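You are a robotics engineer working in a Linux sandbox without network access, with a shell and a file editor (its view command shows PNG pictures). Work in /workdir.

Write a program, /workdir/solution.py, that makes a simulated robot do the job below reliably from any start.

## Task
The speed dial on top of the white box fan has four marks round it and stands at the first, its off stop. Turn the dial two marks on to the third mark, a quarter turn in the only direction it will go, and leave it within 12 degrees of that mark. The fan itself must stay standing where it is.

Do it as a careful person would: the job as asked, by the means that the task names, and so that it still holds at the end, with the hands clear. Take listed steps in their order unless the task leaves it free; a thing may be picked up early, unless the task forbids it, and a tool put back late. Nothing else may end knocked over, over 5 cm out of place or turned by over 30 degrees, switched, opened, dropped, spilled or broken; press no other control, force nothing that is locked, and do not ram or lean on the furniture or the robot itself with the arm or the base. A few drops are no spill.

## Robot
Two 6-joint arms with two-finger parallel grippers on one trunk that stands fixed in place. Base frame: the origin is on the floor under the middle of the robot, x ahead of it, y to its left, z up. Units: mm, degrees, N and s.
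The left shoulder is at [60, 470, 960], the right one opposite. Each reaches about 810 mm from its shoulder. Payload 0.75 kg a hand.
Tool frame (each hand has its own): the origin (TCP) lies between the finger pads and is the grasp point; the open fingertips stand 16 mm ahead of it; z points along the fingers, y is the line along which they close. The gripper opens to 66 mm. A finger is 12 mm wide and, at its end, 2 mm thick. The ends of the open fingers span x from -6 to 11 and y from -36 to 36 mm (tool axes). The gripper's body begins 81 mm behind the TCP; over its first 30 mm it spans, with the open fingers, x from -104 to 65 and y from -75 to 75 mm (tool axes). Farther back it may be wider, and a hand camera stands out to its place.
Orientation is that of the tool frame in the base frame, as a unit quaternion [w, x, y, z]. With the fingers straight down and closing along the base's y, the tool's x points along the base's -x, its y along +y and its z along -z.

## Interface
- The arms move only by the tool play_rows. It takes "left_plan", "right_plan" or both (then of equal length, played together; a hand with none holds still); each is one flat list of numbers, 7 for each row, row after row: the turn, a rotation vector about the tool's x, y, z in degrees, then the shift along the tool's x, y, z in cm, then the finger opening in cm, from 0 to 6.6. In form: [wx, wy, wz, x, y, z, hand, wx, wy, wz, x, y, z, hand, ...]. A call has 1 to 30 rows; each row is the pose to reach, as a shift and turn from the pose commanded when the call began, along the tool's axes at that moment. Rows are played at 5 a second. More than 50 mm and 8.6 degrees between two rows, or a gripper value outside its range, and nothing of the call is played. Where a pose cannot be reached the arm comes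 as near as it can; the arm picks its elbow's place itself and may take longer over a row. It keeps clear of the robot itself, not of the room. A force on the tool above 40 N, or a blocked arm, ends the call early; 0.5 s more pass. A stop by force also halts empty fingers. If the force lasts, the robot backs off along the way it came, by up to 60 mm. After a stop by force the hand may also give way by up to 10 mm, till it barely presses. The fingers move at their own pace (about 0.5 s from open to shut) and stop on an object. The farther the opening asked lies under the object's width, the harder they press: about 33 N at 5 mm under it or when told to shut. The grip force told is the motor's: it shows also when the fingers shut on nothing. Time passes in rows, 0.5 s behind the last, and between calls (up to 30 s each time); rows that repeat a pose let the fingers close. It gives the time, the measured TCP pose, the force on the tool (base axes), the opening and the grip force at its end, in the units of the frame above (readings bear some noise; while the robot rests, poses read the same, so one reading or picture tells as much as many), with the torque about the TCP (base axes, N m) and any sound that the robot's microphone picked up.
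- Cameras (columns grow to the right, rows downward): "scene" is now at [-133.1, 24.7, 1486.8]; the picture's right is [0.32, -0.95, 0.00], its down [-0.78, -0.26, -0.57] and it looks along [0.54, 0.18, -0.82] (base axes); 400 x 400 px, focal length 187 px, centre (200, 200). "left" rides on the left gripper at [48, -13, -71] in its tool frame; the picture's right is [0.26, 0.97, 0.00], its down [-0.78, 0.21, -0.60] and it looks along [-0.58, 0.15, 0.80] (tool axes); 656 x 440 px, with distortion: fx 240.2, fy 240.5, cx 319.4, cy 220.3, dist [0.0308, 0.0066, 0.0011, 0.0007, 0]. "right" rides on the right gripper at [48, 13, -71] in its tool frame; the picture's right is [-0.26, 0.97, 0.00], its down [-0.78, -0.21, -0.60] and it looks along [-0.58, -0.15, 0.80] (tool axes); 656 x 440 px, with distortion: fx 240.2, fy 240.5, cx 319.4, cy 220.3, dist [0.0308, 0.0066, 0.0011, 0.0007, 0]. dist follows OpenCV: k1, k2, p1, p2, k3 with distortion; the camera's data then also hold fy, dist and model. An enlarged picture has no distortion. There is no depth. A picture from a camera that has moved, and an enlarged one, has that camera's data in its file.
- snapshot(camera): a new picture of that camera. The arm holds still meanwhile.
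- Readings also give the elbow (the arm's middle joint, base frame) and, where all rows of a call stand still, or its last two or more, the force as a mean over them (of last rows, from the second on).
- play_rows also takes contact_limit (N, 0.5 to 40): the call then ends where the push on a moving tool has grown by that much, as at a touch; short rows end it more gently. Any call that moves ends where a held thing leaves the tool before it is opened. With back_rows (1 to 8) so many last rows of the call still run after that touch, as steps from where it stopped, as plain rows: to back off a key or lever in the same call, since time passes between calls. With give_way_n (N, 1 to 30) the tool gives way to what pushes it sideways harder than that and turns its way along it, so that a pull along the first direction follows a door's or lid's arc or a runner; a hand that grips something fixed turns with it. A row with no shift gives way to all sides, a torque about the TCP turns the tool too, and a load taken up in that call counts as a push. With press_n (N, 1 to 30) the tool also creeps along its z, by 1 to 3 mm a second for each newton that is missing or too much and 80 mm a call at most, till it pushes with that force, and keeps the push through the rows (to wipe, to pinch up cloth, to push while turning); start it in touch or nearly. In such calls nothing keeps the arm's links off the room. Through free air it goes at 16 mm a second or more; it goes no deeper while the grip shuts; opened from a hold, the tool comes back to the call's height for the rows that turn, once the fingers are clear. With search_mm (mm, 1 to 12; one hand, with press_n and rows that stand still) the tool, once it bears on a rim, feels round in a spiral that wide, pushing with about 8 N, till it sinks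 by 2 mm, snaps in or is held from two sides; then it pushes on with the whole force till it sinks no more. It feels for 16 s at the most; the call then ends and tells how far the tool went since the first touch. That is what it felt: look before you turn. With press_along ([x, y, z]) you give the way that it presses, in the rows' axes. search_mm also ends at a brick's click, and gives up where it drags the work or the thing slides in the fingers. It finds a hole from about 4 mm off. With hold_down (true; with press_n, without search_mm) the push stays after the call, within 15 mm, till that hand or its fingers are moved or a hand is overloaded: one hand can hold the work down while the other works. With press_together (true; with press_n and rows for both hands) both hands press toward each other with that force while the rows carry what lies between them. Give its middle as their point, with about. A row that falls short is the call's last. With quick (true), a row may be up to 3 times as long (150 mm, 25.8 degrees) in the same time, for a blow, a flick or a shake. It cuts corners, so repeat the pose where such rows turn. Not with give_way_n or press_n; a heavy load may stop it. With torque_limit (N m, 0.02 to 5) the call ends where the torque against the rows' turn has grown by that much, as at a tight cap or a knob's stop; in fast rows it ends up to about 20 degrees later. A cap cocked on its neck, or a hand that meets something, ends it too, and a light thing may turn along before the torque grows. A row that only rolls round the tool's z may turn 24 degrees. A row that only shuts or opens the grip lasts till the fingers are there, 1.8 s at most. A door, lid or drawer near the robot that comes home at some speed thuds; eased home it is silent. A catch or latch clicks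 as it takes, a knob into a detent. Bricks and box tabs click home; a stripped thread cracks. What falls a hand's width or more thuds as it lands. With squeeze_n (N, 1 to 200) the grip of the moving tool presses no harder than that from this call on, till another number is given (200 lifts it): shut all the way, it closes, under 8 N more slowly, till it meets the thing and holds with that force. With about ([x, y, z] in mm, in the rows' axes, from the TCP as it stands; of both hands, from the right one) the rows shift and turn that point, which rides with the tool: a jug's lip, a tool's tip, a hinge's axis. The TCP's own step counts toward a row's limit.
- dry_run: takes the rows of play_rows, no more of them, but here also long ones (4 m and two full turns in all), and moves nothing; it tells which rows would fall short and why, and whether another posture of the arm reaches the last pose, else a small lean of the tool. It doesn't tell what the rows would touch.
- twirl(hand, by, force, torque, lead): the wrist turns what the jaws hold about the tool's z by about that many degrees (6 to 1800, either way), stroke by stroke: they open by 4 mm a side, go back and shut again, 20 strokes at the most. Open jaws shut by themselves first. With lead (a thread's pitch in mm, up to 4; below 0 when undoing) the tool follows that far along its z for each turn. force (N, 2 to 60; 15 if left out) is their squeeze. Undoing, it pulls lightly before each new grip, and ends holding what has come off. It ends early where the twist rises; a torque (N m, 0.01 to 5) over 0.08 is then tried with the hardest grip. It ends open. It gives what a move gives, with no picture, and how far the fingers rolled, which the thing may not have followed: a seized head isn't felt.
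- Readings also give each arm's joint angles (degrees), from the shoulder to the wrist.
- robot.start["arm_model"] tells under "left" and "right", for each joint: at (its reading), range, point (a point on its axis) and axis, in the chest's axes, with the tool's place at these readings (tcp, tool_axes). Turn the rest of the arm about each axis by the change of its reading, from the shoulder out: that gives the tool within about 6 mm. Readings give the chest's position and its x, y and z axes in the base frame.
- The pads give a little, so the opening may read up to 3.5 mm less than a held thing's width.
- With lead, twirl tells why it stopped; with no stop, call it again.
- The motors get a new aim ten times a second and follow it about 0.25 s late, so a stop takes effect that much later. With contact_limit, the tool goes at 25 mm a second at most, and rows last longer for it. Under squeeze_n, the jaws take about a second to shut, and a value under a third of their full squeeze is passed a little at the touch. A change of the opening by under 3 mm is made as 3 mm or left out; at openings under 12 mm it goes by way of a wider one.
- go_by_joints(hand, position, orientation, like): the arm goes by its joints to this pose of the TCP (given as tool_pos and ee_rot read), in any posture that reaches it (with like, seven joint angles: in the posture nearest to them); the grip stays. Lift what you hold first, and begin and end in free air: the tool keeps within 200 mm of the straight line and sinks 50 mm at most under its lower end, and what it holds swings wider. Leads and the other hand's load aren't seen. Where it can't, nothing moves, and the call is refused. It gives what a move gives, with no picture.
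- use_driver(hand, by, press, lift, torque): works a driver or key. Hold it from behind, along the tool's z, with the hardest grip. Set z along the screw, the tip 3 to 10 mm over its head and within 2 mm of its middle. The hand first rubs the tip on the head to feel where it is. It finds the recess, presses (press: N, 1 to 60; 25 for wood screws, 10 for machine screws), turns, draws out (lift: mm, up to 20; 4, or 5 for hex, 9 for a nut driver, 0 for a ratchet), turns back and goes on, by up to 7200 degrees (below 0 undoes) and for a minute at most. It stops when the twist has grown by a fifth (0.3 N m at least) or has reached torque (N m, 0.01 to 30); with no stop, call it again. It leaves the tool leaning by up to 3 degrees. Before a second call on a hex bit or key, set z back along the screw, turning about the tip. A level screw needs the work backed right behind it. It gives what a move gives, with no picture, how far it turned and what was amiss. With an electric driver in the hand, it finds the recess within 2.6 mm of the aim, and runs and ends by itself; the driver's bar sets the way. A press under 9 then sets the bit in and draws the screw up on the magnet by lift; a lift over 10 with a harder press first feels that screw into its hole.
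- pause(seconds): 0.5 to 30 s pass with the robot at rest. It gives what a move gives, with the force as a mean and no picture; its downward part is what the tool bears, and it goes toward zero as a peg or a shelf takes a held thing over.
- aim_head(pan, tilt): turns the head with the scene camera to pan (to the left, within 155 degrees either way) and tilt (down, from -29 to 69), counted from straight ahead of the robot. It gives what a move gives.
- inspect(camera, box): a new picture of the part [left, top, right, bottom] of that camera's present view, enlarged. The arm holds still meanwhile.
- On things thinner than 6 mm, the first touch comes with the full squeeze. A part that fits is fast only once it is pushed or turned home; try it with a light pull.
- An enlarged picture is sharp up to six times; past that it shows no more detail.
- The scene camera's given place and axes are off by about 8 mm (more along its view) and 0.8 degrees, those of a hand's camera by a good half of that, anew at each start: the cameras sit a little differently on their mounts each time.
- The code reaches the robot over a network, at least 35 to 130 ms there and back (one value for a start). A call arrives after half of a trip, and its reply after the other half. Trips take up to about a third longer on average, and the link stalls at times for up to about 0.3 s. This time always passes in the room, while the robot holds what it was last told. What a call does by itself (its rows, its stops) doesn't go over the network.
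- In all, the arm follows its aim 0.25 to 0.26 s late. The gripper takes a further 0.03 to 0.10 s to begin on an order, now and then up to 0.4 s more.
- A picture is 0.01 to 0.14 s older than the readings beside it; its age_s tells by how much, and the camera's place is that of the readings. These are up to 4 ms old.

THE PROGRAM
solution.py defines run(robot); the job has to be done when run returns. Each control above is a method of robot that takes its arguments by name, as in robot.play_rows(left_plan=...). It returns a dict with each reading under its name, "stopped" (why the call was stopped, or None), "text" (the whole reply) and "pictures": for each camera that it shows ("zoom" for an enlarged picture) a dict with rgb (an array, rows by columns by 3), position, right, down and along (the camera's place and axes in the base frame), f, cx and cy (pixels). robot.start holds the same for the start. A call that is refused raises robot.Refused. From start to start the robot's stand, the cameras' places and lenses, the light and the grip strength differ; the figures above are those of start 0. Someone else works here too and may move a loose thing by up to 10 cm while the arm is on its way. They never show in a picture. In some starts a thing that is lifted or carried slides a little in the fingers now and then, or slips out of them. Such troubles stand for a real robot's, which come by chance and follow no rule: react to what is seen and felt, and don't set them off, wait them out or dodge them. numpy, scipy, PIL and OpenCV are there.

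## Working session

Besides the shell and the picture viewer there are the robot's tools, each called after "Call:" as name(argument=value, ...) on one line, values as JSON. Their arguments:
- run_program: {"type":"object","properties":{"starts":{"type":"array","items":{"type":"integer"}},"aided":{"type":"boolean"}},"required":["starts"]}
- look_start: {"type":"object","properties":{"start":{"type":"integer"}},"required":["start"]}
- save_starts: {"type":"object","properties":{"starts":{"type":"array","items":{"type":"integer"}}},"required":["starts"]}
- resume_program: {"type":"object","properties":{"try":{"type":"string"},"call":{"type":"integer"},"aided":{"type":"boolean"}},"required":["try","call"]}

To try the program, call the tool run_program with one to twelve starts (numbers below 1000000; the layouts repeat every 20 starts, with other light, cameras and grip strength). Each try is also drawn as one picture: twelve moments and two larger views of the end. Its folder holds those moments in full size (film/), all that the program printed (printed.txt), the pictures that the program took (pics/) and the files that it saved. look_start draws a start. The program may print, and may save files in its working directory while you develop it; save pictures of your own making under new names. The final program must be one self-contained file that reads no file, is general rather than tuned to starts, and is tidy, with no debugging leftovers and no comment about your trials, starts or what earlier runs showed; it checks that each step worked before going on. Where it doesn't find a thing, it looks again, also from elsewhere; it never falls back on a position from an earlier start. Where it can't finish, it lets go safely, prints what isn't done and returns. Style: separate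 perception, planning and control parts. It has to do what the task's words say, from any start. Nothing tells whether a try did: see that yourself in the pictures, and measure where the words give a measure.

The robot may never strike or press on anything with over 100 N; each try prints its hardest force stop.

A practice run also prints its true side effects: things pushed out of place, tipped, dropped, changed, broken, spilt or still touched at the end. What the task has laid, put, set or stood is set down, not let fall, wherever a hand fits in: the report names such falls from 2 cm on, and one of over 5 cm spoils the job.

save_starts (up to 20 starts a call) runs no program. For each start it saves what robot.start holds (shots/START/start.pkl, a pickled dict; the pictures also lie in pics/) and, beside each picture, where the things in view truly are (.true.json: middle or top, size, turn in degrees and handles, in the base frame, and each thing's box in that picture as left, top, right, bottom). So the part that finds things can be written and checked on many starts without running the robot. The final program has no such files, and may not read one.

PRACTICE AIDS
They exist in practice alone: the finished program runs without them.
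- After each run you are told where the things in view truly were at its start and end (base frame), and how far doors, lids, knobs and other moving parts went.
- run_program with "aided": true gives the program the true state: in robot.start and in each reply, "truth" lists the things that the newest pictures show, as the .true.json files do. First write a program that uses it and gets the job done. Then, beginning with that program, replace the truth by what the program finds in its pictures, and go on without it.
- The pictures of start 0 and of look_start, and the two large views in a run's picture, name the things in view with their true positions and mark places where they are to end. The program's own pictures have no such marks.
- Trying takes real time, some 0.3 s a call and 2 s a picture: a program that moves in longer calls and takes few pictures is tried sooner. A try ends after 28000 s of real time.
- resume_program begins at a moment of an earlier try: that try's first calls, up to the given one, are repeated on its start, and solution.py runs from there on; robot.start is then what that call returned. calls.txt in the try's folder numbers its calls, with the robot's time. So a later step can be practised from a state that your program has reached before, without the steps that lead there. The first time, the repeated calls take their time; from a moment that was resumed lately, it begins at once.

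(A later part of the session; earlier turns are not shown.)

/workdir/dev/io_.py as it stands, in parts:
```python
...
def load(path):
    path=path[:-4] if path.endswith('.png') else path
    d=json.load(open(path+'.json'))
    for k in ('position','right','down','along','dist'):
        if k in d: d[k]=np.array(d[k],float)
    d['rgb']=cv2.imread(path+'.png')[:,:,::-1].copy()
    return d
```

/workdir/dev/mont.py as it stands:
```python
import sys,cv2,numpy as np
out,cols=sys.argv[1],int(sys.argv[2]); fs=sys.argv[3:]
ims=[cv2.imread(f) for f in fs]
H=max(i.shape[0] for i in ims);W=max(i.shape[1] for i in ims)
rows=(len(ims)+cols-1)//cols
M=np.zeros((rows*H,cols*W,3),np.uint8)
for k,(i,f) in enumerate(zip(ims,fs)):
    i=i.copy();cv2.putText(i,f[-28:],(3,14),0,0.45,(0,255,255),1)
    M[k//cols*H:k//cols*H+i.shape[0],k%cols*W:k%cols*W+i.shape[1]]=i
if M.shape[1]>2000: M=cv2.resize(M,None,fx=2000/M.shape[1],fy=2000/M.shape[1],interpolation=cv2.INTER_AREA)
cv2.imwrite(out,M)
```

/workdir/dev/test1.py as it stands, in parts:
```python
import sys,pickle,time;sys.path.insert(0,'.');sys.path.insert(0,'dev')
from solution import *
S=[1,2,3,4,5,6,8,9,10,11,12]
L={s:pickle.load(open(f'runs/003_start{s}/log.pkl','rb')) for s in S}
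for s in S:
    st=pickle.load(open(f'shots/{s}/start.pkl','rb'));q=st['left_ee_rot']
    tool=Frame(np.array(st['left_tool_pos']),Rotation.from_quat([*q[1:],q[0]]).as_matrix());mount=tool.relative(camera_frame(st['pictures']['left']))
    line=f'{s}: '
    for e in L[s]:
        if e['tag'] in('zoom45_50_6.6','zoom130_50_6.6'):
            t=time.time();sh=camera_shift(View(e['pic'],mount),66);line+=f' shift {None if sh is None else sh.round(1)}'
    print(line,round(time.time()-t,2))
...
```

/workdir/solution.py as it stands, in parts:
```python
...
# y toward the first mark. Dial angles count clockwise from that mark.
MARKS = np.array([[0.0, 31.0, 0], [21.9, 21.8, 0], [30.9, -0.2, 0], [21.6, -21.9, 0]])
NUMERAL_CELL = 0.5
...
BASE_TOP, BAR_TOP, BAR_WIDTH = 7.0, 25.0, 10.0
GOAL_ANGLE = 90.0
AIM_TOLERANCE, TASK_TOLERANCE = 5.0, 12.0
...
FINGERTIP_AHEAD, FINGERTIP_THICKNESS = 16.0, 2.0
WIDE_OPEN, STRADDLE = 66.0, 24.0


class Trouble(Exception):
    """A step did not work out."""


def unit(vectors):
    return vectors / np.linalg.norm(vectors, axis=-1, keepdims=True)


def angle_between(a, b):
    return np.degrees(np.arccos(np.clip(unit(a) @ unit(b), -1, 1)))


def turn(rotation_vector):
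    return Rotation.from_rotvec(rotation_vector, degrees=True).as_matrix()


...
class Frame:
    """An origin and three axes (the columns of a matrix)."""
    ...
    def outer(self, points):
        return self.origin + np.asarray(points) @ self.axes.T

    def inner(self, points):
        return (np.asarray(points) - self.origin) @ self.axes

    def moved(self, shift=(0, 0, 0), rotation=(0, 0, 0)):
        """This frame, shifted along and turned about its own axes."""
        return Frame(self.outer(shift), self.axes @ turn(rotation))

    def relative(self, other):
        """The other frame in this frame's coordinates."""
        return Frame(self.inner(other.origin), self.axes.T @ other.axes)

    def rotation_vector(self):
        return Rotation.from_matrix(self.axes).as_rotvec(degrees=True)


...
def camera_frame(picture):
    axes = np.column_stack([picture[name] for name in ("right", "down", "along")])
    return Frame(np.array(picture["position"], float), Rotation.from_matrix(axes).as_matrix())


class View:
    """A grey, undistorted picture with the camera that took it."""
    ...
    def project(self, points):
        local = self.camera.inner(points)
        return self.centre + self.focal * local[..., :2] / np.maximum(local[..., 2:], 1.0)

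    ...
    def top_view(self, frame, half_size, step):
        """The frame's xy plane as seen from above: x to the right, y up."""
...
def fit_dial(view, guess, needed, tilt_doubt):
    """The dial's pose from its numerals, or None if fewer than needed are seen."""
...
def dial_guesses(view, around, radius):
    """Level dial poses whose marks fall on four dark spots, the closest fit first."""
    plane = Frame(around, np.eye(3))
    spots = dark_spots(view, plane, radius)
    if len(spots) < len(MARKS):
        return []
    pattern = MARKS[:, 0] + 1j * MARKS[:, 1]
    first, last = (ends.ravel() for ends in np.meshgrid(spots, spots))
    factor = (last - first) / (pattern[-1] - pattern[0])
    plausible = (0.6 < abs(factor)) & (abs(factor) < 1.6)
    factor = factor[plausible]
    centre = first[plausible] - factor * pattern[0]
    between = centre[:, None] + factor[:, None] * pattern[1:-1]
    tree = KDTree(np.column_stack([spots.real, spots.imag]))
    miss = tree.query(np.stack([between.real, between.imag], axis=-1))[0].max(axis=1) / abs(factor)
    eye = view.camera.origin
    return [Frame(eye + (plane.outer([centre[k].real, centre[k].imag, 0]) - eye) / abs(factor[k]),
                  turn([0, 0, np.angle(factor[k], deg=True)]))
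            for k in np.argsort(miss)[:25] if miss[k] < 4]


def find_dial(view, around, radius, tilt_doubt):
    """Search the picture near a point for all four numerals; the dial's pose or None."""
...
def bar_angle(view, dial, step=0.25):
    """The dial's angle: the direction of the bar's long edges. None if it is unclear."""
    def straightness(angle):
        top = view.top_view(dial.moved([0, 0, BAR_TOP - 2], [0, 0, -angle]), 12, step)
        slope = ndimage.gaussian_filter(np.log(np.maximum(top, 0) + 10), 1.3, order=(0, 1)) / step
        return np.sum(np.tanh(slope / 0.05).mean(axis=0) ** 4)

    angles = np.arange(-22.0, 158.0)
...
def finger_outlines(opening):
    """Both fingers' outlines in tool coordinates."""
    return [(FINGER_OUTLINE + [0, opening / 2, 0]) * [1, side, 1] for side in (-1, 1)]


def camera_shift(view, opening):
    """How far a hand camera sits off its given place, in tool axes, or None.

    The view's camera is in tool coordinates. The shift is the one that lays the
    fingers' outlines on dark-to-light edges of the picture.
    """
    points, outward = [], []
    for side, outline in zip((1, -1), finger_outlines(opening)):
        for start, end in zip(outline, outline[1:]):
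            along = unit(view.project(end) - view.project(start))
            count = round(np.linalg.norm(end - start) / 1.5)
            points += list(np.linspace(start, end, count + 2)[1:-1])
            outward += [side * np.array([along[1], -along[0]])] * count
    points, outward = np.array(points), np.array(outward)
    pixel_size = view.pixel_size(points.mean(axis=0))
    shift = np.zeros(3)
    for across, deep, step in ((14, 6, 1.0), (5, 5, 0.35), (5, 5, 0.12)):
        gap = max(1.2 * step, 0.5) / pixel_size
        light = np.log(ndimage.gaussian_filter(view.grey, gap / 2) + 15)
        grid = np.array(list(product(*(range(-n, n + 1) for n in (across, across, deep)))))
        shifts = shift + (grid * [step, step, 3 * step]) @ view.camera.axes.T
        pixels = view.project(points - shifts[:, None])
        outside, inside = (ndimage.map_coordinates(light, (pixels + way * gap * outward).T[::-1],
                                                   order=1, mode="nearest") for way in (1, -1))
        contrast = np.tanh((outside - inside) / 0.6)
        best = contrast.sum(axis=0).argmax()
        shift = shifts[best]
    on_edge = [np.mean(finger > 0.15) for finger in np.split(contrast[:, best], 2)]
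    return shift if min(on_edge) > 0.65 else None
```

```bash
cd /workdir; python3 - <<'E'
s=open('solution.py').read()
s=s.replace("MARKS = np.array([[0.0, 31.0, 0], [21.9, 21.8, 0], [30.9, -0.2, 0], [21.6, -21.9, 0]])","MARKS = np.array([[0.0, 31.0, 0], [21.85, 21.8, 0], [30.87, -0.14, 0], [21.6, -21.9, 0]])")
s=s.replace("np.argsort(miss)[:25]","np.argsort(miss)[:120]")
s=s.replace('''        return np.sum(np.tanh(slope / 0.05).mean(axis=0) ** 4)
''','''        slope[ndimage.minimum_filter(top, round(3 / step)) < finger_grey] = 0
        return np.sum(np.tanh(slope / 0.05).mean(axis=0) ** 4)
''').replace('''    def straightness(angle):''','''    finger_grey = 0.4 * np.percentile(view.top_view(dial, 30, 1.0), 70)

    def straightness(angle):''')
open('solution.py','w').write(s)
E
cat > dev/test3.py <<'E'
import sys,pickle,time;sys.path.insert(0,'.');sys.path.insert(0,'dev')
from solution import *
s=10
L=pickle.load(open(f'runs/003_start{s}/log.pkl','rb'))
st=pickle.load(open(f'shots/{s}/start.pkl','rb'));q=st['left_ee_rot']
tool=Frame(np.array(st['left_tool_pos']),Rotation.from_quat([*q[1:],q[0]]).as_matrix());mount=tool.relative(camera_frame(st['pictures']['left']))
src=open('solution.py').read().replace("        shift = shifts[best]\n","        shift = shifts[best];print(shift,contrast[:,best].sum(),contrast[:,best].round(1))\n")
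ns={'__name__':'solution'};exec(src,ns)
np.set_printoptions(linewidth=250)
v=View([e for e in L if e['tag']=='zoom130_50_6.6'][0]['pic'],mount);sh=ns['camera_shift'](v,66)
E
python3 dev/test3.py; python3 dev/test1.py | grep -oE "\] (None|-?[0-9.]+)( |$)" | sort | uniq -c
```

```text
[ 1.8108826  -5.65280874  2.40134496] 56.498795 [0.9 0.9 0.9 0.9 0.9 0.9 0.9 0.9 0.9 0.9 0.9 0.9 0.9 0.9 0.7 0.6 0.4 0.3 0.5 0.6 0.6 0.6 0.7 0.8 0.8 0.8 0.8 0.9 0.9 0.9 0.9 0.9 0.9 0.9 0.9 0.9 0.9 0.2 0.5 0.7 0.8 0.9 0.9 0.8 0.3 0.1 0.6 0.7 0.3 0.5 0.8 0.9 0.8 1.  1.  0.9 0.9 0.9 0.9 0.9 0.9 0.9
 0.8 0.7 0.5 0.4 0.4 0.7 0.8 0.9 0.9 0.9 0.9 0.9]
[ 3.1495913  -6.01917788 -1.80265703] 44.29458 [ 0.8  0.8  0.8  0.8  0.9  0.9  0.9  0.8  0.9  0.9  0.9  0.9  0.8  0.7  0.2  0.7  0.7  0.2  0.7  0.8  0.8  0.8  0.8  0.9  0.9  0.9  0.9  0.9  0.9  0.9  0.9  0.9  0.9  0.9  0.9  0.9  0.8  0.8  0.8  0.9  0.8  0.8  0.7 -0.4  0.2  0.7  0.6 -0.3  0.8
  0.9  0.9  0.5 -0.8 -0.1 -0.  -0.   0.3  0.1  0.  -0.   0.   0.1  0.3  0.7  0.8  0.7  0.2  0.   0.8  0.9  0.7  0.6  0.4  0. ]
[ 3.03484484 -5.98777481 -1.442314  ] 44.42554 [ 0.8  0.8  0.8  0.8  0.9  0.8  0.8  0.8  0.9  0.9  0.9  0.9  0.8  0.7  0.2  0.7  0.6  0.1  0.7  0.7  0.8  0.8  0.8  0.8  0.9  0.9  0.9  0.9  0.9  0.9  0.9  0.9  0.9  0.9  0.9  0.9  0.9  0.8  0.8  0.9  0.9  0.8  0.8 -0.2  0.   0.7  0.7 -0.2  0.7
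  0.8  0.9  0.7 -0.7 -0.  -0.  -0.   0.4  0.   0.  -0.   0.1  0.1  0.4  0.8  0.8  0.6 -0.1 -0.1  0.8  0.9  0.7  0.6  0.4  0. ]
      1 ] -1.0
      3 ] -1.0 
      1 ] -3.0 
      6 ] 0.0
     24 ] 0.0 
      5 ] 0.14
      1 ] 0.15
      3 ] 0.16
      2 ] 0.17
      4 ] 1.0
     23 ] 1.0 
      1 ] 48.0 
      1 ] 60.0 
      1 ] 61.0 
      1 ] 68.0 
```

```bash
cd /workdir; python3 - <<'E'
s=open('solution.py').read()
s=s.replace('''        slope[ndimage.minimum_filter(top, round(3 / step)) < finger_grey] = 0
''','').replace('''    finger_grey = 0.4 * np.percentile(view.top_view(dial, 30, 1.0), 70)

    def straightness(angle):''','''    surroundings = np.percentile(view.top_view(dial, 30, 1.0), 70)
    under_finger = view.top_view(dial.moved([0, 0, BAR_TOP]), 10, 0.5) < 0.4 * surroundings
    if under_finger.mean() > 0.03:
        return None

    def straightness(angle):''')
s=s.replace('''WIDE_OPEN, STRADDLE = 66.0, 24.0
''','''WIDE_OPEN, STRADDLE = 66.0, 24.0

# How far back from the grip, along the fingers, the hand stops to look.
SURVEY, HOVER, ABOVE_BAR = 130.0, 50.0, 22.0
BASE_CLEARANCE = 3.5
REACH_SHARE, MAX_LEAN = 0.965, 35.0
SQUEEZE_N, TOUCH_N, TWIST_LIMIT_NM = 25.0, 20.0, 1.0
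''')
s+='''

# ------------------------------------------------------------------ planning

class Reach:
    """Which tool poses one arm can take without stretching out."""

    def __init__(self, start, side):
        model = start["arm_model"][side]
        chest = Frame(np.array(start["chest position"]), np.array(start["chest axes"]).T)
        self.shoulder, elbow, wrist = chest.outer(model["point"])[[1, 3, 5]]
        self.radius = REACH_SHARE * (np.linalg.norm(elbow - self.shoulder) + np.linalg.norm(wrist - elbow))
        self.length = np.linalg.norm(chest.outer(model["tcp"]) - wrist) + FINGERTIP_AHEAD

    def lean(self, dial, standoff):
        """The least lean of the tool that serves from the standoff down to the grip."""
        to_shoulder = self.shoulder - dial.outer([0, 0, BAR_TOP / 2])
        distance = np.linalg.norm(to_shoulder)
        back = self.length + np.array([0, standoff])
        cosine = np.max((distance ** 2 + back ** 2 - self.radius ** 2) / (2 * distance * back))
        allowed = np.degrees(np.arccos(np.clip(cosine, -1, 1)))
        return max(angle_between(dial.axes[:, 2], to_shoulder) - allowed, 0.0)

    def tool_axis(self, dial, standoff):
        """The fingers' direction: as nearly down the dial's axis as the arm allows."""
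        lean, up = self.lean(dial, standoff), dial.axes[:, 2]
        if lean > MAX_LEAN:
            raise Trouble("the dial is out of reach")
        return -turn(lean * unit(np.cross(up, self.shoulder - dial.origin))) @ up

    def facing(self, dial):
        """Of the two ways round to take the bar, the one with more wrist roll to spare."""
        halfway = pointer(dial, GOAL_ANGLE / 2)
        return 1 if halfway[:2] @ (self.shoulder - dial.origin)[:2] > 0 else -1

    def standby(self, lift=0.0):
        """A pose in front of the shoulder, fingers down, out of the head's way."""
        place = self.shoulder + [270, -170 * np.sign(self.shoulder[1]), 140 + lift]
        return Frame(place, np.diag([-1.0, 1.0, -1.0]))


def pointer(dial, angle):
    return dial.moved(rotation=[0, 0, -angle]).axes[:, 1]


def grip_pose(dial, angle, tool_axis, facing, standoff=0.0):
    """The tool pose that straddles the bar at a dial angle, or a standoff back from it.

    The tool's axis crosses the dial's midway up the gripped part of the bar, so a
    leaning hand can drive the dial like a universal joint, by rolling alone.
    """
    closing = unit(np.cross(tool_axis, facing * pointer(dial, angle)))
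    axes = np.column_stack([np.cross(closing, tool_axis), closing, tool_axis])
    lean = np.radians(angle_between(-tool_axis, dial.axes[:, 2]))
    tips = BASE_TOP + BASE_CLEARANCE + (STRADDLE / 2 + FINGERTIP_THICKNESS) * np.sin(lean)
    crossing = (tips - BAR_WIDTH / 2 * np.sin(lean) + BAR_TOP) / 2
    back = FINGERTIP_AHEAD - (crossing - tips) / np.cos(lean) + standoff
    return Frame(dial.outer([0, 0, crossing]) - back * tool_axis, axes)


# ------------------------------------------------------------------- control

class Hand:
    """One arm with its gripper and camera."""

    def __init__(self, robot, side):
        self.robot, self.side = robot, side
        self.reach = Reach(robot.start, side)
        self._note(robot.start)
        self.opening = WIDE_OPEN
        self.lens = robot.start["pictures"][side]
        self.mount = self.pose.relative(camera_frame(self.lens))
        self.shift = np.zeros(3)

    def _note(self, reply):
        w, x, y, z = reply[f"{self.side}_ee_rot"]
        self.pose = Frame(np.array(reply[f"{self.side}_tool_pos"], float),
                          Rotation.from_quat([x, y, z, w]).as_matrix())
        self.width = reply[f"{self.side}_gripper_width"]

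    def _play(self, rotation, shift, count, **options):
        """Ease through a turn and shift in tool axes; returns why it stopped, or None."""
        shares = (1 - np.cos(np.linspace(0, np.pi, count + 1)[1:])) / 2
        rows = [[*share * np.asarray(rotation), *share * np.asarray(shift) / 10, self.opening / 10]
                for share in [*shares, 1, 1]]
        reply = self.robot.play_rows(**{f"{self.side}_plan": np.ravel(rows).tolist()}, **options)
        self._note(reply)
        return reply["stopped"]

    def move(self, goal, pace=25.0, **options):
        """Go straight to a pose, by about pace mm a row."""
        way = self.pose.relative(goal)
        rotation = way.rotation_vector()
        count = max(np.linalg.norm(way.origin) / pace, np.linalg.norm(rotation) / 5, 1)
        stopped = self._play(rotation, way.origin, min(int(np.ceil(count)), 28), **options)
        if stopped:
            raise Trouble(f"the {self.side} arm was stopped: {stopped}")
        if np.linalg.norm(goal.origin - self.pose.origin) > 20:
            raise Trouble(f"the {self.side} arm fell short of its goal")

    def roll(self, angle):
        """Roll about the fingers' direction; gives up at a hard stop."""
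        return self._play([0, 0, angle], [0, 0, 0], int(abs(angle) / 5) + 1, torque_limit=TWIST_LIMIT_NM)

    def set_opening(self, opening, **options):
        self.opening = opening
        self._play([0, 0, 0], [0, 0, 0], 1, **options)

    def let_go(self):
        """Free the bar, if held, and draw the fingers straight back."""
        if self.opening < STRADDLE:
            self.set_opening(STRADDLE)
        if self.opening < WIDE_OPEN:
            self._play([0, 0, 0], [0, 0, -HOVER], 6)
            self.set_opening(WIDE_OPEN)

    def picture(self, points=None):
        """The whole picture, or an enlargement that holds these points (tool coordinates)."""
        if points is None:
            return self.robot.snapshot(camera=self.side)["pictures"][self.side]
        pixels = View(self.lens, self.mount).project(points - self.shift)
        size = np.array(self.lens["rgb"].shape[1::-1])
        corners = np.clip([pixels.min(axis=0) - 30, pixels.max(axis=0) + 30], 0, size)
        box = corners.astype(int).ravel().tolist()
        return self.robot.inspect(camera=self.side, box=box)["pictures"]["zoom"]

    def view(self, picture):
        """The picture with the camera where the fingertips show it to be."""
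        camera = camera_frame(picture)
        axes = camera.axes @ self.mount.axes.T
        self.pose = Frame(camera.origin - axes @ self.mount.origin, axes)
        return View(picture, Frame(camera.origin + axes @ self.shift, camera.axes))


def search_with_head(robot):
    """Sweep the space before the robot with enlarged pictures; the dial's pose or None."""
    lens = robot.start["pictures"]["scene"]
    half = lens["f"] * np.tan(np.radians(12.5))
    box = [round(lens[axis] + way * half) for way in (-1, 1) for axis in ("cx", "cy")]
    for tilt, pan in product((45, 30, 60), (0, 20, -20, 40, -40)):
        robot.aim_head(pan=pan, tilt=tilt)
        picture = robot.inspect(camera="scene", box=box)["pictures"]["zoom"]
        view = View(picture, camera_frame(picture))
        dial = find_dial(view, view.camera.outer([0, 0, 900]), 280, tilt_doubt=0.5)
        if dial is not None:
            return dial
    return None


def search_with_hand(hand):
    """Look about with a hand's camera from its standby place; the dial's pose or None."""
    for roll in (0, 30, -30):
        hand.move(hand.reach.standby().moved(rotation=[0, 0, roll]))
        view = hand.view(hand.picture())
        dial = find_dial(view, view.camera.outer([0, 0, 350]), 300, tilt_doubt=2.0)
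        if dial is not None:
            return dial
    return None


def locate_dial(robot, hands):
    for hand in hands:
        hand.move(hand.reach.standby())
    dial = search_with_head(robot) or search_with_hand(hands[0]) or search_with_hand(hands[1])
    if dial is None:
        raise Trouble("the dial was not found")
    return dial


class DialWork:
    """One hand at the dial, steered by its own camera."""

    def __init__(self, hand, dial):
        self.hand, self.dial = hand, dial
        self.angle = 0.0
        self.facing = hand.reach.facing(dial)
        self.tool_axis = hand.reach.tool_axis(dial, SURVEY)

    def _pose(self, standoff, angle=None):
        angle = self.angle if angle is None else angle
        return grip_pose(self.dial, angle, self.tool_axis, self.facing, standoff)

    def _close_up(self):
        points = [self.hand.pose.inner(self.dial.outer(MARKS)), *finger_outlines(self.hand.opening)]
        return self.hand.picture(np.vstack(points))

    def _measure(self, picture):
        """Renew the dial's pose; near the grip the fingers may hide two numerals."""
        view = self.hand.view(picture)
        dial = find_dial(view, self.dial.origin, 70, tilt_doubt=4.0) or fit_dial(view, self.dial, 2, 1.0)
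        if dial is None:
            raise Trouble("the hand's camera lost the dial")
        self.dial = dial
        return view

    def _hover_poses(self, standoff):
        """A pose to look from, then others in case that view does not serve."""
        for roll, extra in ((0, 0), (25, -10), (-25, 0), (50, -10)):
            yield self._pose(standoff + extra, self.angle + roll)

    def survey(self):
        """Find the dial anew from well above it."""
        for pose in self._hover_poses(SURVEY):
            self.hand.move(pose)
            view = self.hand.view(self.hand.picture())
            dial = find_dial(view, self.dial.origin, 180, tilt_doubt=4.0)
            if dial is not None:
                self.dial = dial
                self.tool_axis = self.hand.reach.tool_axis(dial, HOVER)
                return
        raise Trouble("the hand's camera does not find the dial")

    def calibrate(self):
        """Find the camera's true place from the fingertips, seen against the fan's top."""
        for pose in self._hover_poses(HOVER):
            self.hand.move(pose)
            picture = self._close_up()
            shift = camera_shift(View(picture, self.hand.mount), self.hand.width)
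            if shift is not None:
                self.hand.shift = shift
                self._measure(picture)
                self.tool_axis = self.hand.reach.tool_axis(self.dial, HOVER)
                return
        raise Trouble("the hand's camera does not make out the fingertips")

    def read_angle(self):
        for pose in self._hover_poses(HOVER):
            self.hand.move(pose)
            view = self._measure(self._close_up())
            angle = bar_angle(view, self.dial)
            if angle is not None:
                self.angle = angle
                return angle
        raise Trouble("the dial's angle cannot be read")

    def _align(self, standoff, tolerance):
        """Move and look in turn until the fingers are seen to be in place."""
        for _ in range(6):
            self.hand.move(self._pose(standoff), pace=6.0, contact_limit=TOUCH_N)
            self._measure(self._close_up())
            error = self.hand.pose.inner(self._pose(standoff).origin)
            print("align", standoff, error.round(1), self.dial.origin.round(1), self.dial.rotation_vector().round(1))
            if np.abs(error).max() < tolerance:
                return
        raise Trouble("the fingers do not line up with the dial")

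    def take_bar(self):
        self.hand.set_opening(STRADDLE)
        self._align(ABOVE_BAR, 2.5)
        self._align(0.0, 1.8)
        self.hand.set_opening(0.0, squeeze_n=SQUEEZE_N)
        print("grip", self.hand.width)
        if not BAR_WIDTH - 5 < self.hand.width < BAR_WIDTH + 8:
            raise Trouble(f"the fingers closed to {self.hand.width:.0f} mm, not on the dial's bar")

    def turn_to(self, angle):
        """Roll the wrist, then make up once for what the soft joint lags behind."""
        goal = self.hand.pose.moved(rotation=self._pose(0).relative(self._pose(0, angle)).rotation_vector())
        for _ in range(2):
            remaining = self.hand.pose.relative(goal).rotation_vector()[2]
            print("remaining", remaining, self.hand.width)
            if abs(remaining) < 1.5 or self.hand.roll(remaining):
                break
        self.angle = angle - self.hand.pose.relative(goal).rotation_vector()[2]


def set_dial(robot, hands):
    """Find the dial and turn it until it is seen at the goal; returns its angle."""
    dial = locate_dial(robot, hands)
    hand = min(hands, key=lambda hand: (hand.reach.lean(dial, HOVER),
                                        np.linalg.norm(hand.reach.shoulder - dial.origin)))
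    work = DialWork(hand, dial)
    work.survey()
    work.calibrate()
    for _ in range(3):
        if abs(work.read_angle() - GOAL_ANGLE) <= AIM_TOLERANCE:
            return work.angle
        print(f"The dial stands at {work.angle:.0f} degrees; turning it with the {hand.side} hand.")
        work.take_bar()
        work.turn_to(GOAL_ANGLE)
        hand.let_go()
    if abs(work.read_angle() - GOAL_ANGLE) > TASK_TOLERANCE:
        raise Trouble(f"the dial stays at {work.angle:.0f} degrees")
    return work.angle


def withdraw(robot, hands):
    for hand in hands:
        try:
            hand.let_go()
            hand.move(hand.reach.standby())
        except (Trouble, robot.Refused) as trouble:
            print(f"The {hand.side} hand is not back in its place: {trouble}.")


def run(robot):
    hands = [Hand(robot, side) for side in ("left", "right")]
    for _ in range(3):
        try:
            angle = set_dial(robot, hands)
            print(f"Done: the dial stands at {angle:.0f} degrees, at the third mark.")
            return
        except (Trouble, robot.Refused) as trouble:
            print(f"Backing off: {trouble}.")
        finally:
            withdraw(robot, hands)
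    print("Not done: the dial was not seen to stand at the third mark.")
'''
open('solution.py','w').write(s)
E
python3 dev/test1.py | grep -oE "\] (None|-?[0-9]+\.0)( |$)" | sort | uniq -c;  python3 dev/test1.py | grep -c None
```

```text
      3 ] -1.0 
      1 ] -3.0 
      6 ] 0.0
     23 ] 0.0 
      4 ] 1.0
     20 ] 1.0 
      1 ] None
      8 ] None 
9
```

Call:
run_program(starts=[0,1,2], aided=true)

```text
start 0: the program ran to its end; ended at 38 s after 26 calls; force stops 0; side effects: none; picture: runs/004_start0/film.png
truly, at the start (base frame, mm): fan speed dial middle [515.0, 116.0, 848.0], turned to 0.0 degrees (shut 0.0, open 135.0)
truly, at the end (base frame, mm): fan speed dial middle [515.0, 116.0, 848.0], turned to 89.7 degrees (shut 0.0, open 135.0)
truly, parts that move: fan speed dial turns from 0 (shut) to 135 (open) degrees: 0 at the start, 0 to 89.7 on the way, 89.7 at the end; fan rotor turns from 0 (shut) to 360 (open) degrees: 0 at the start, 0 to 42936.3 on the way, 42936.3 at the end
The dial stands at 0 degrees; turning it with the left hand.
align 22.0 [ 0.7  3.5 11.5] [516.2 113.6 838.1] [ -0.9  -1.2 141.4]
align 22.0 [-0.3  0.2 -0. ] [516.1 113.8 838.3] [ -1.   -1.1 141.4]
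align 0.0 [0.3 1.4 1.1] [515.7 113.9 838.4] [ -1.   -1.1 141.4]
grip 11.1
remaining 90.002089106529 11.1
remaining 0.44894539873736056 10.9
Done: the dial stands at 90 degrees, at the third mark.

start 1: the program ran to its end; ended at 37 s after 24 calls; force stops 0; side effects: none; picture: runs/004_start1/film.png
truly, at the start (base frame, mm): fan speed dial middle [515.0, 16.0, 848.0], turned to 0.0 degrees (shut 0.0, open 135.0)
truly, at the end (base frame, mm): fan speed dial middle [515.0, 16.0, 848.0], turned to 88.0 degrees (shut 0.0, open 135.0)
truly, parts that move: fan speed dial turns from 0 (shut) to 135 (open) degrees: 0 at the start, 0 to 89.1 on the way, 88 at the end; fan rotor turns from 0 (shut) to 360 (open) degrees: 0 at the start, 0 to 40211.2 on the way, 40211.2 at the end
The dial stands at 1 degrees; turning it with the left hand.
align 22.0 [0.6 1.1 0.2] [516.3  10.9 837.8] [ -1.7  -3.3 140.4]
align 0.0 [ 0.6 -0.  -1. ] [515.   10.8 837.3] [ -1.7  -3.3 140.3]
grip 14.3
remaining 88.38523286660708 14.3
remaining 0.14326496749753567 10.9
Done: the dial stands at 88 degrees, at the third mark.

start 2: the program ran to its end; ended at 82 s after 56 calls; force stops 0; side effects: none; picture: runs/004_start2/film.png
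truly, at the start (base frame, mm): fan speed dial middle [565.0, 66.0, 848.0], turned to 0.0 degrees (shut 0.0, open 135.0)
truly, at the end (base frame, mm): fan speed dial middle [565.0, 66.0, 848.0], turned to 1.3 degrees (shut 0.0, open 135.0)
truly, parts that move: fan speed dial turns from 0 (shut) to 135 (open) degrees: 0 at the start, 0 to 1.3 on the way, 1.3 at the end; fan rotor turns from 0 (shut) to 360 (open) degrees: 0 at the start, 0 to 0 on the way, 0 at the end
The dial stands at 1 degrees; turning it with the left hand.
align 22.0 [ 0.6  4.1 10. ] [564.4  73.1 835.6] [  3.9  -0.7 139.3]
Backing off: the left arm was stopped: stopped in row 3 (left hand): the force on the tool changed by as much as was asked; the commanded pose now lies on the row's line, as far along as the tool got.
The dial stands at 1 degrees; turning it with the left hand.
align 22.0 [-0.4 -0.9  1.7] [565.1  72.9 835.2] [  3.9  -0.5 139.3]
align 0.0 [-1.1 -2.6 -0.5] [566.2  72.8 835.6] [  3.9  -0.6 139.3]
Backing off: the left arm was stopped: stopped in row 3 (left hand): the force on the tool changed by as much as was asked; the commanded pose now lies on the row's line, as far along as the tool got.
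The dial stands at 2 degrees; turning it with the left hand.
align 22.0 [-1.   1.5  3. ] [564.9  73.  835.4] [  3.8  -0.6 139.3]
Backing off: the left arm was stopped: stopped in row 2 (left hand): the force on the tool changed by as much as was asked; the commanded pose now lies on the row's line, as far along as the tool got.
Not done: the dial was not seen to stand at the third mark.
```

```bash
cd /workdir; cat runs/004_start2/calls.txt | tr '\n' ';'; ls runs/004_start2/pics | grep png | tr '\n' ' '; python3 dev/mont.py dev/m0.png 3 $(ls runs/004_start2/pics/*_zoom.png | head -12)
```

```text
1 1.8 s play_rows;2 4.8 s play_rows;3 6.1 s aim_head;4 6.2 s inspect;5 9.9 s play_rows;6 10.1 s snapshot;7 11.9 s play_rows;8 12.0 s inspect;9 13.4 s play_rows;10 13.6 s inspect;11 15.1 s play_rows;12 17.1 s play_rows;13 17.2 s inspect;14 18.5 s play_rows;15 20.7 s play_rows;16 22.5 s play_rows;17 26.3 s play_rows;18 27.6 s play_rows;19 28.8 s play_rows;20 30.0 s play_rows;21 31.1 s aim_head;22 31.2 s inspect;23 34.9 s play_rows;24 35.0 s snapshot;25 36.7 s play_rows;26 36.9 s inspect;27 38.3 s play_rows;28 38.4 s inspect;29 39.9 s play_rows;30 42.2 s play_rows;31 42.3 s inspect;32 44.5 s play_rows;33 44.6 s inspect;34 45.8 s play_rows;35 48.0 s play_rows;36 50.3 s play_rows;37 54.3 s play_rows;38 55.5 s play_rows;39 56.7 s play_rows;40 57.9 s play_rows;41 59.0 s aim_head;42 59.1 s inspect;43 62.9 s play_rows;44 63.0 s snapshot;45 64.9 s play_rows;46 65.0 s inspect;47 66.5 s play_rows;48 66.6 s inspect;49 68.2 s play_rows;50 70.5 s play_rows;51 70.6 s inspect;52 71.8 s play_rows;53 74.0 s play_rows;54 76.2 s play_rows;55 80.2 s play_rows;56 81.5 s play_rows;000_left.png 000_right.png 000_scene.png 005_zoom.png 007_left.png 010_zoom.png 012_zoom.png 016_zoom.png 027_zoom.png 030_left.png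 032_zoom.png 034_zoom.png 038_zoom.png 040_zoom.png 051_zoom.png 054_left.png 056_zoom.png 058_zoom.png 062_zoom.png 
```

View /workdir/dev/m0.png

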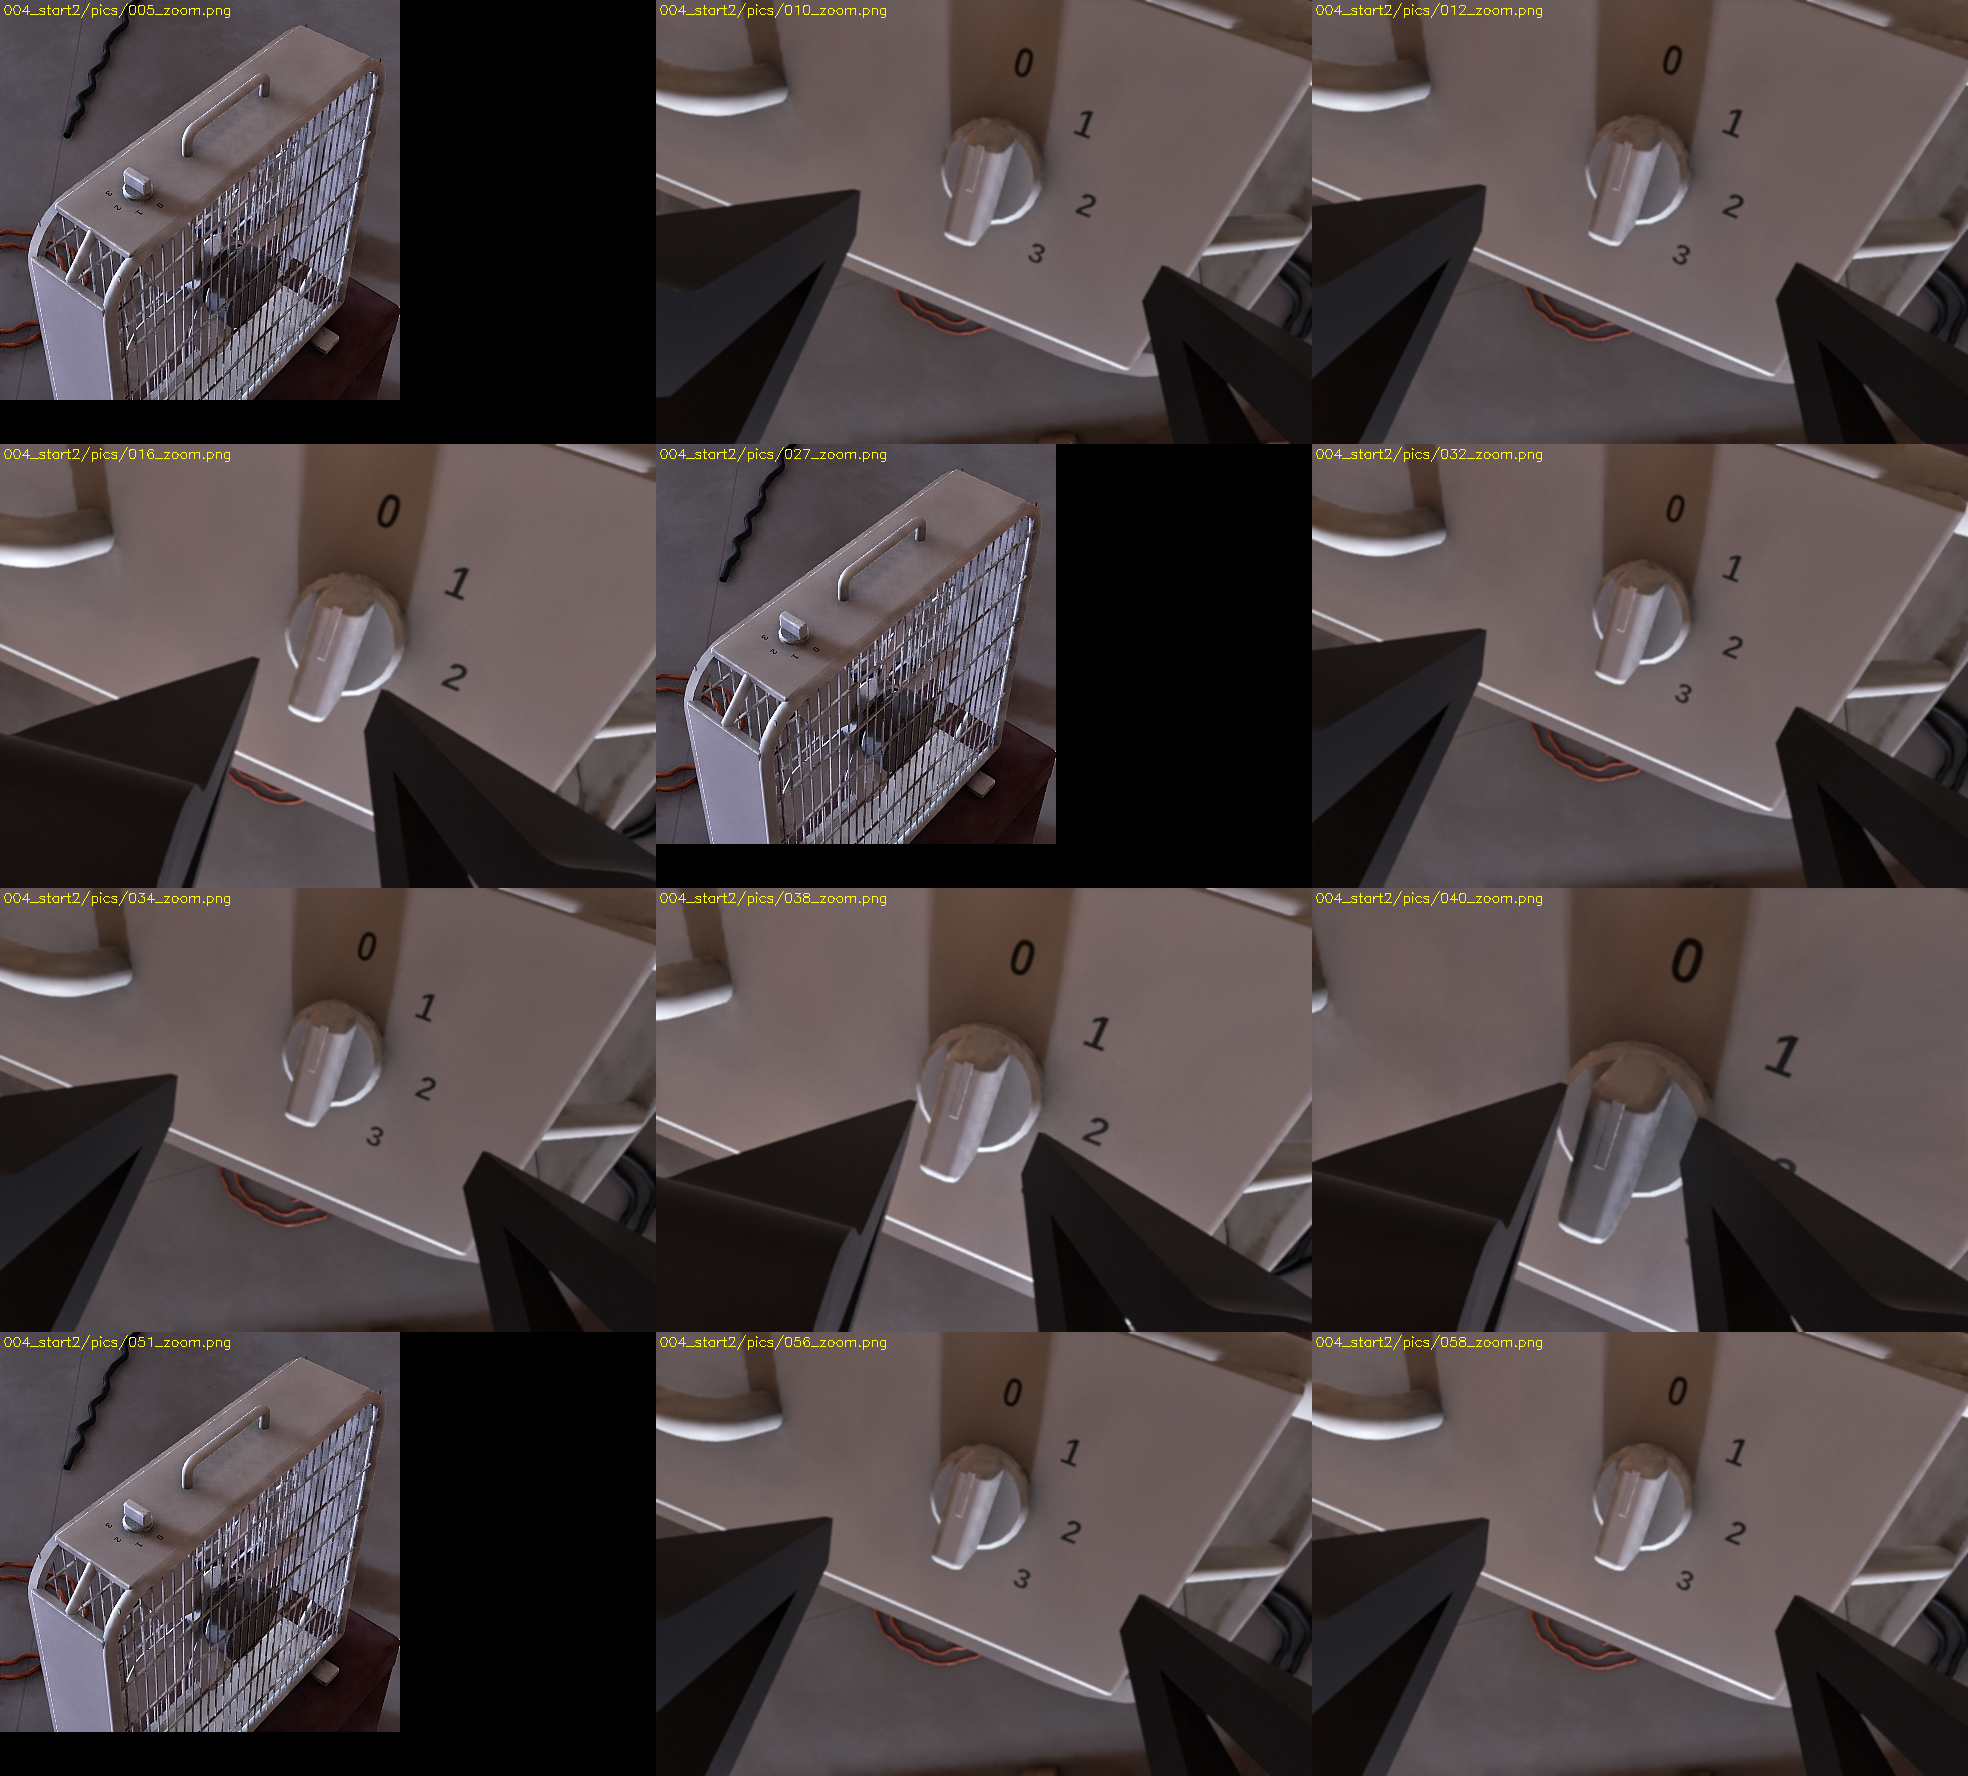

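```bash
cd /workdir; cp solution.py dev/main.py; cat > dev/wrap.py <<'E'


_run = run
def run(robot):
    log = open("log.txt", "w")
    class Spy:
        start = robot.start
        Refused = robot.Refused
        def __getattr__(self, name):
            def call(**kw):
                out = getattr(robot, name)(**kw)
                if name == "play_rows":
                    side = "left" if "left_plan" in kw else "right"
                    rows = np.reshape(kw[side + "_plan"], (-1, 7))
                    extra = [l for l in out["text"].split("\n") if not l.startswith(("left_", "right_", "chest", "head", "t:")) and "joints allow" not in l]
                    print(out["t"], side[0], len(rows), (rows[-1] * [1, 1, 1, 10, 10, 10, 10]).round(1).tolist(), {k: v for k, v in kw.items() if "plan" not in k}, "P", out[side + "_tool_pos"], "F", out[side + "_force"], "Tz", out[side + "_torque"][2], "w", out[side + "_gripper_width"], "J", out[side + "_joint angles"], extra, file=log, flush=True)
                else:
                    t = [(x["name"][:9], x["centre"], x.get("now")) for x in out.get("truth", []) if "rotor" not in x["name"]]
                    print("   ", name, t, file=log, flush=True)
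                return out
            return call
    _run(Spy())
E
cat dev/main.py dev/wrap.py > solution.py
```

```text
(no output)
```

Call:
run_program(starts=[0,2], aided=true)

```text
start 0: the program ran to its end; ended at 38 s after 26 calls; force stops 0; side effects: none; picture: runs/005_start0/film.png
truly, at the start (base frame, mm): fan speed dial middle [515.0, 116.0, 848.0], turned to 0.0 degrees (shut 0.0, open 135.0)
truly, at the end (base frame, mm): fan speed dial middle [515.0, 116.0, 848.0], turned to 89.8 degrees (shut 0.0, open 135.0)
truly, parts that move: fan speed dial turns from 0 (shut) to 135 (open) degrees: 0 at the start, 0 to 89.8 on the way, 89.8 at the end; fan rotor turns from 0 (shut) to 360 (open) degrees: 0 at the start, 0 to 42857.8 on the way, 42857.8 at the end
The dial stands at 0 degrees; turning it with the left hand.
align 22.0 [1.  2.3 7.2] [516.3 113.7 837.7] [ -0.8  -1.2 141.4]
align 22.0 [ 0.8 -0.6 -2. ] [516.1 114.  838.1] [ -0.9  -1.2 141.4]
align 0.0 [0.5 0.5 0.5] [515.8 113.9 838. ] [ -0.9  -1.2 141.4]
grip 11.1
remaining 90.00207556104681 11.1
remaining 0.198096362248092 10.9
Done: the dial stands at 90 degrees, at the third mark.

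start 2: the program ran to its end; ended at 64 s after 42 calls; force stops 0; side effects: none; picture: runs/005_start2/film.png
truly, at the start (base frame, mm): fan speed dial middle [565.0, 66.0, 848.0], turned to 0.0 degrees (shut 0.0, open 135.0)
truly, at the end (base frame, mm): fan speed dial middle [565.0, 66.0, 848.0], turned to 89.8 degrees (shut 0.0, open 135.0)
truly, parts that move: fan speed dial turns from 0 (shut) to 135 (open) degrees: 0 at the start, 0 to 89.8 on the way, 89.8 at the end; fan rotor turns from 0 (shut) to 360 (open) degrees: 0 at the start, 0 to 47943.1 on the way, 47943.1 at the end
The dial stands at 1 degrees; turning it with the left hand.
align 22.0 [0.2 1.7 8.7] [565.   73.  835.4] [  3.9  -0.6 139.3]
Backing off: the left arm was stopped: stopped in row 2 (left hand): the force on the tool changed by as much as was asked; the commanded pose now lies on the row's line, as far along as the tool got.
The dial stands at 1 degrees; turning it with the left hand.
align 22.0 [-0.2 -2.5  2.5] [564.9  73.1 835.6] [  3.7  -0.6 139.3]
align 0.0 [-0.8 -0.2  0.8] [565.9  73.  835.7] [  3.7  -0.6 139.3]
grip 14.3
remaining 89.37857068891186 14.3
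remaining 0.5801723423966315 10.9
Done: the dial stands at 90 degrees, at the third mark.
```

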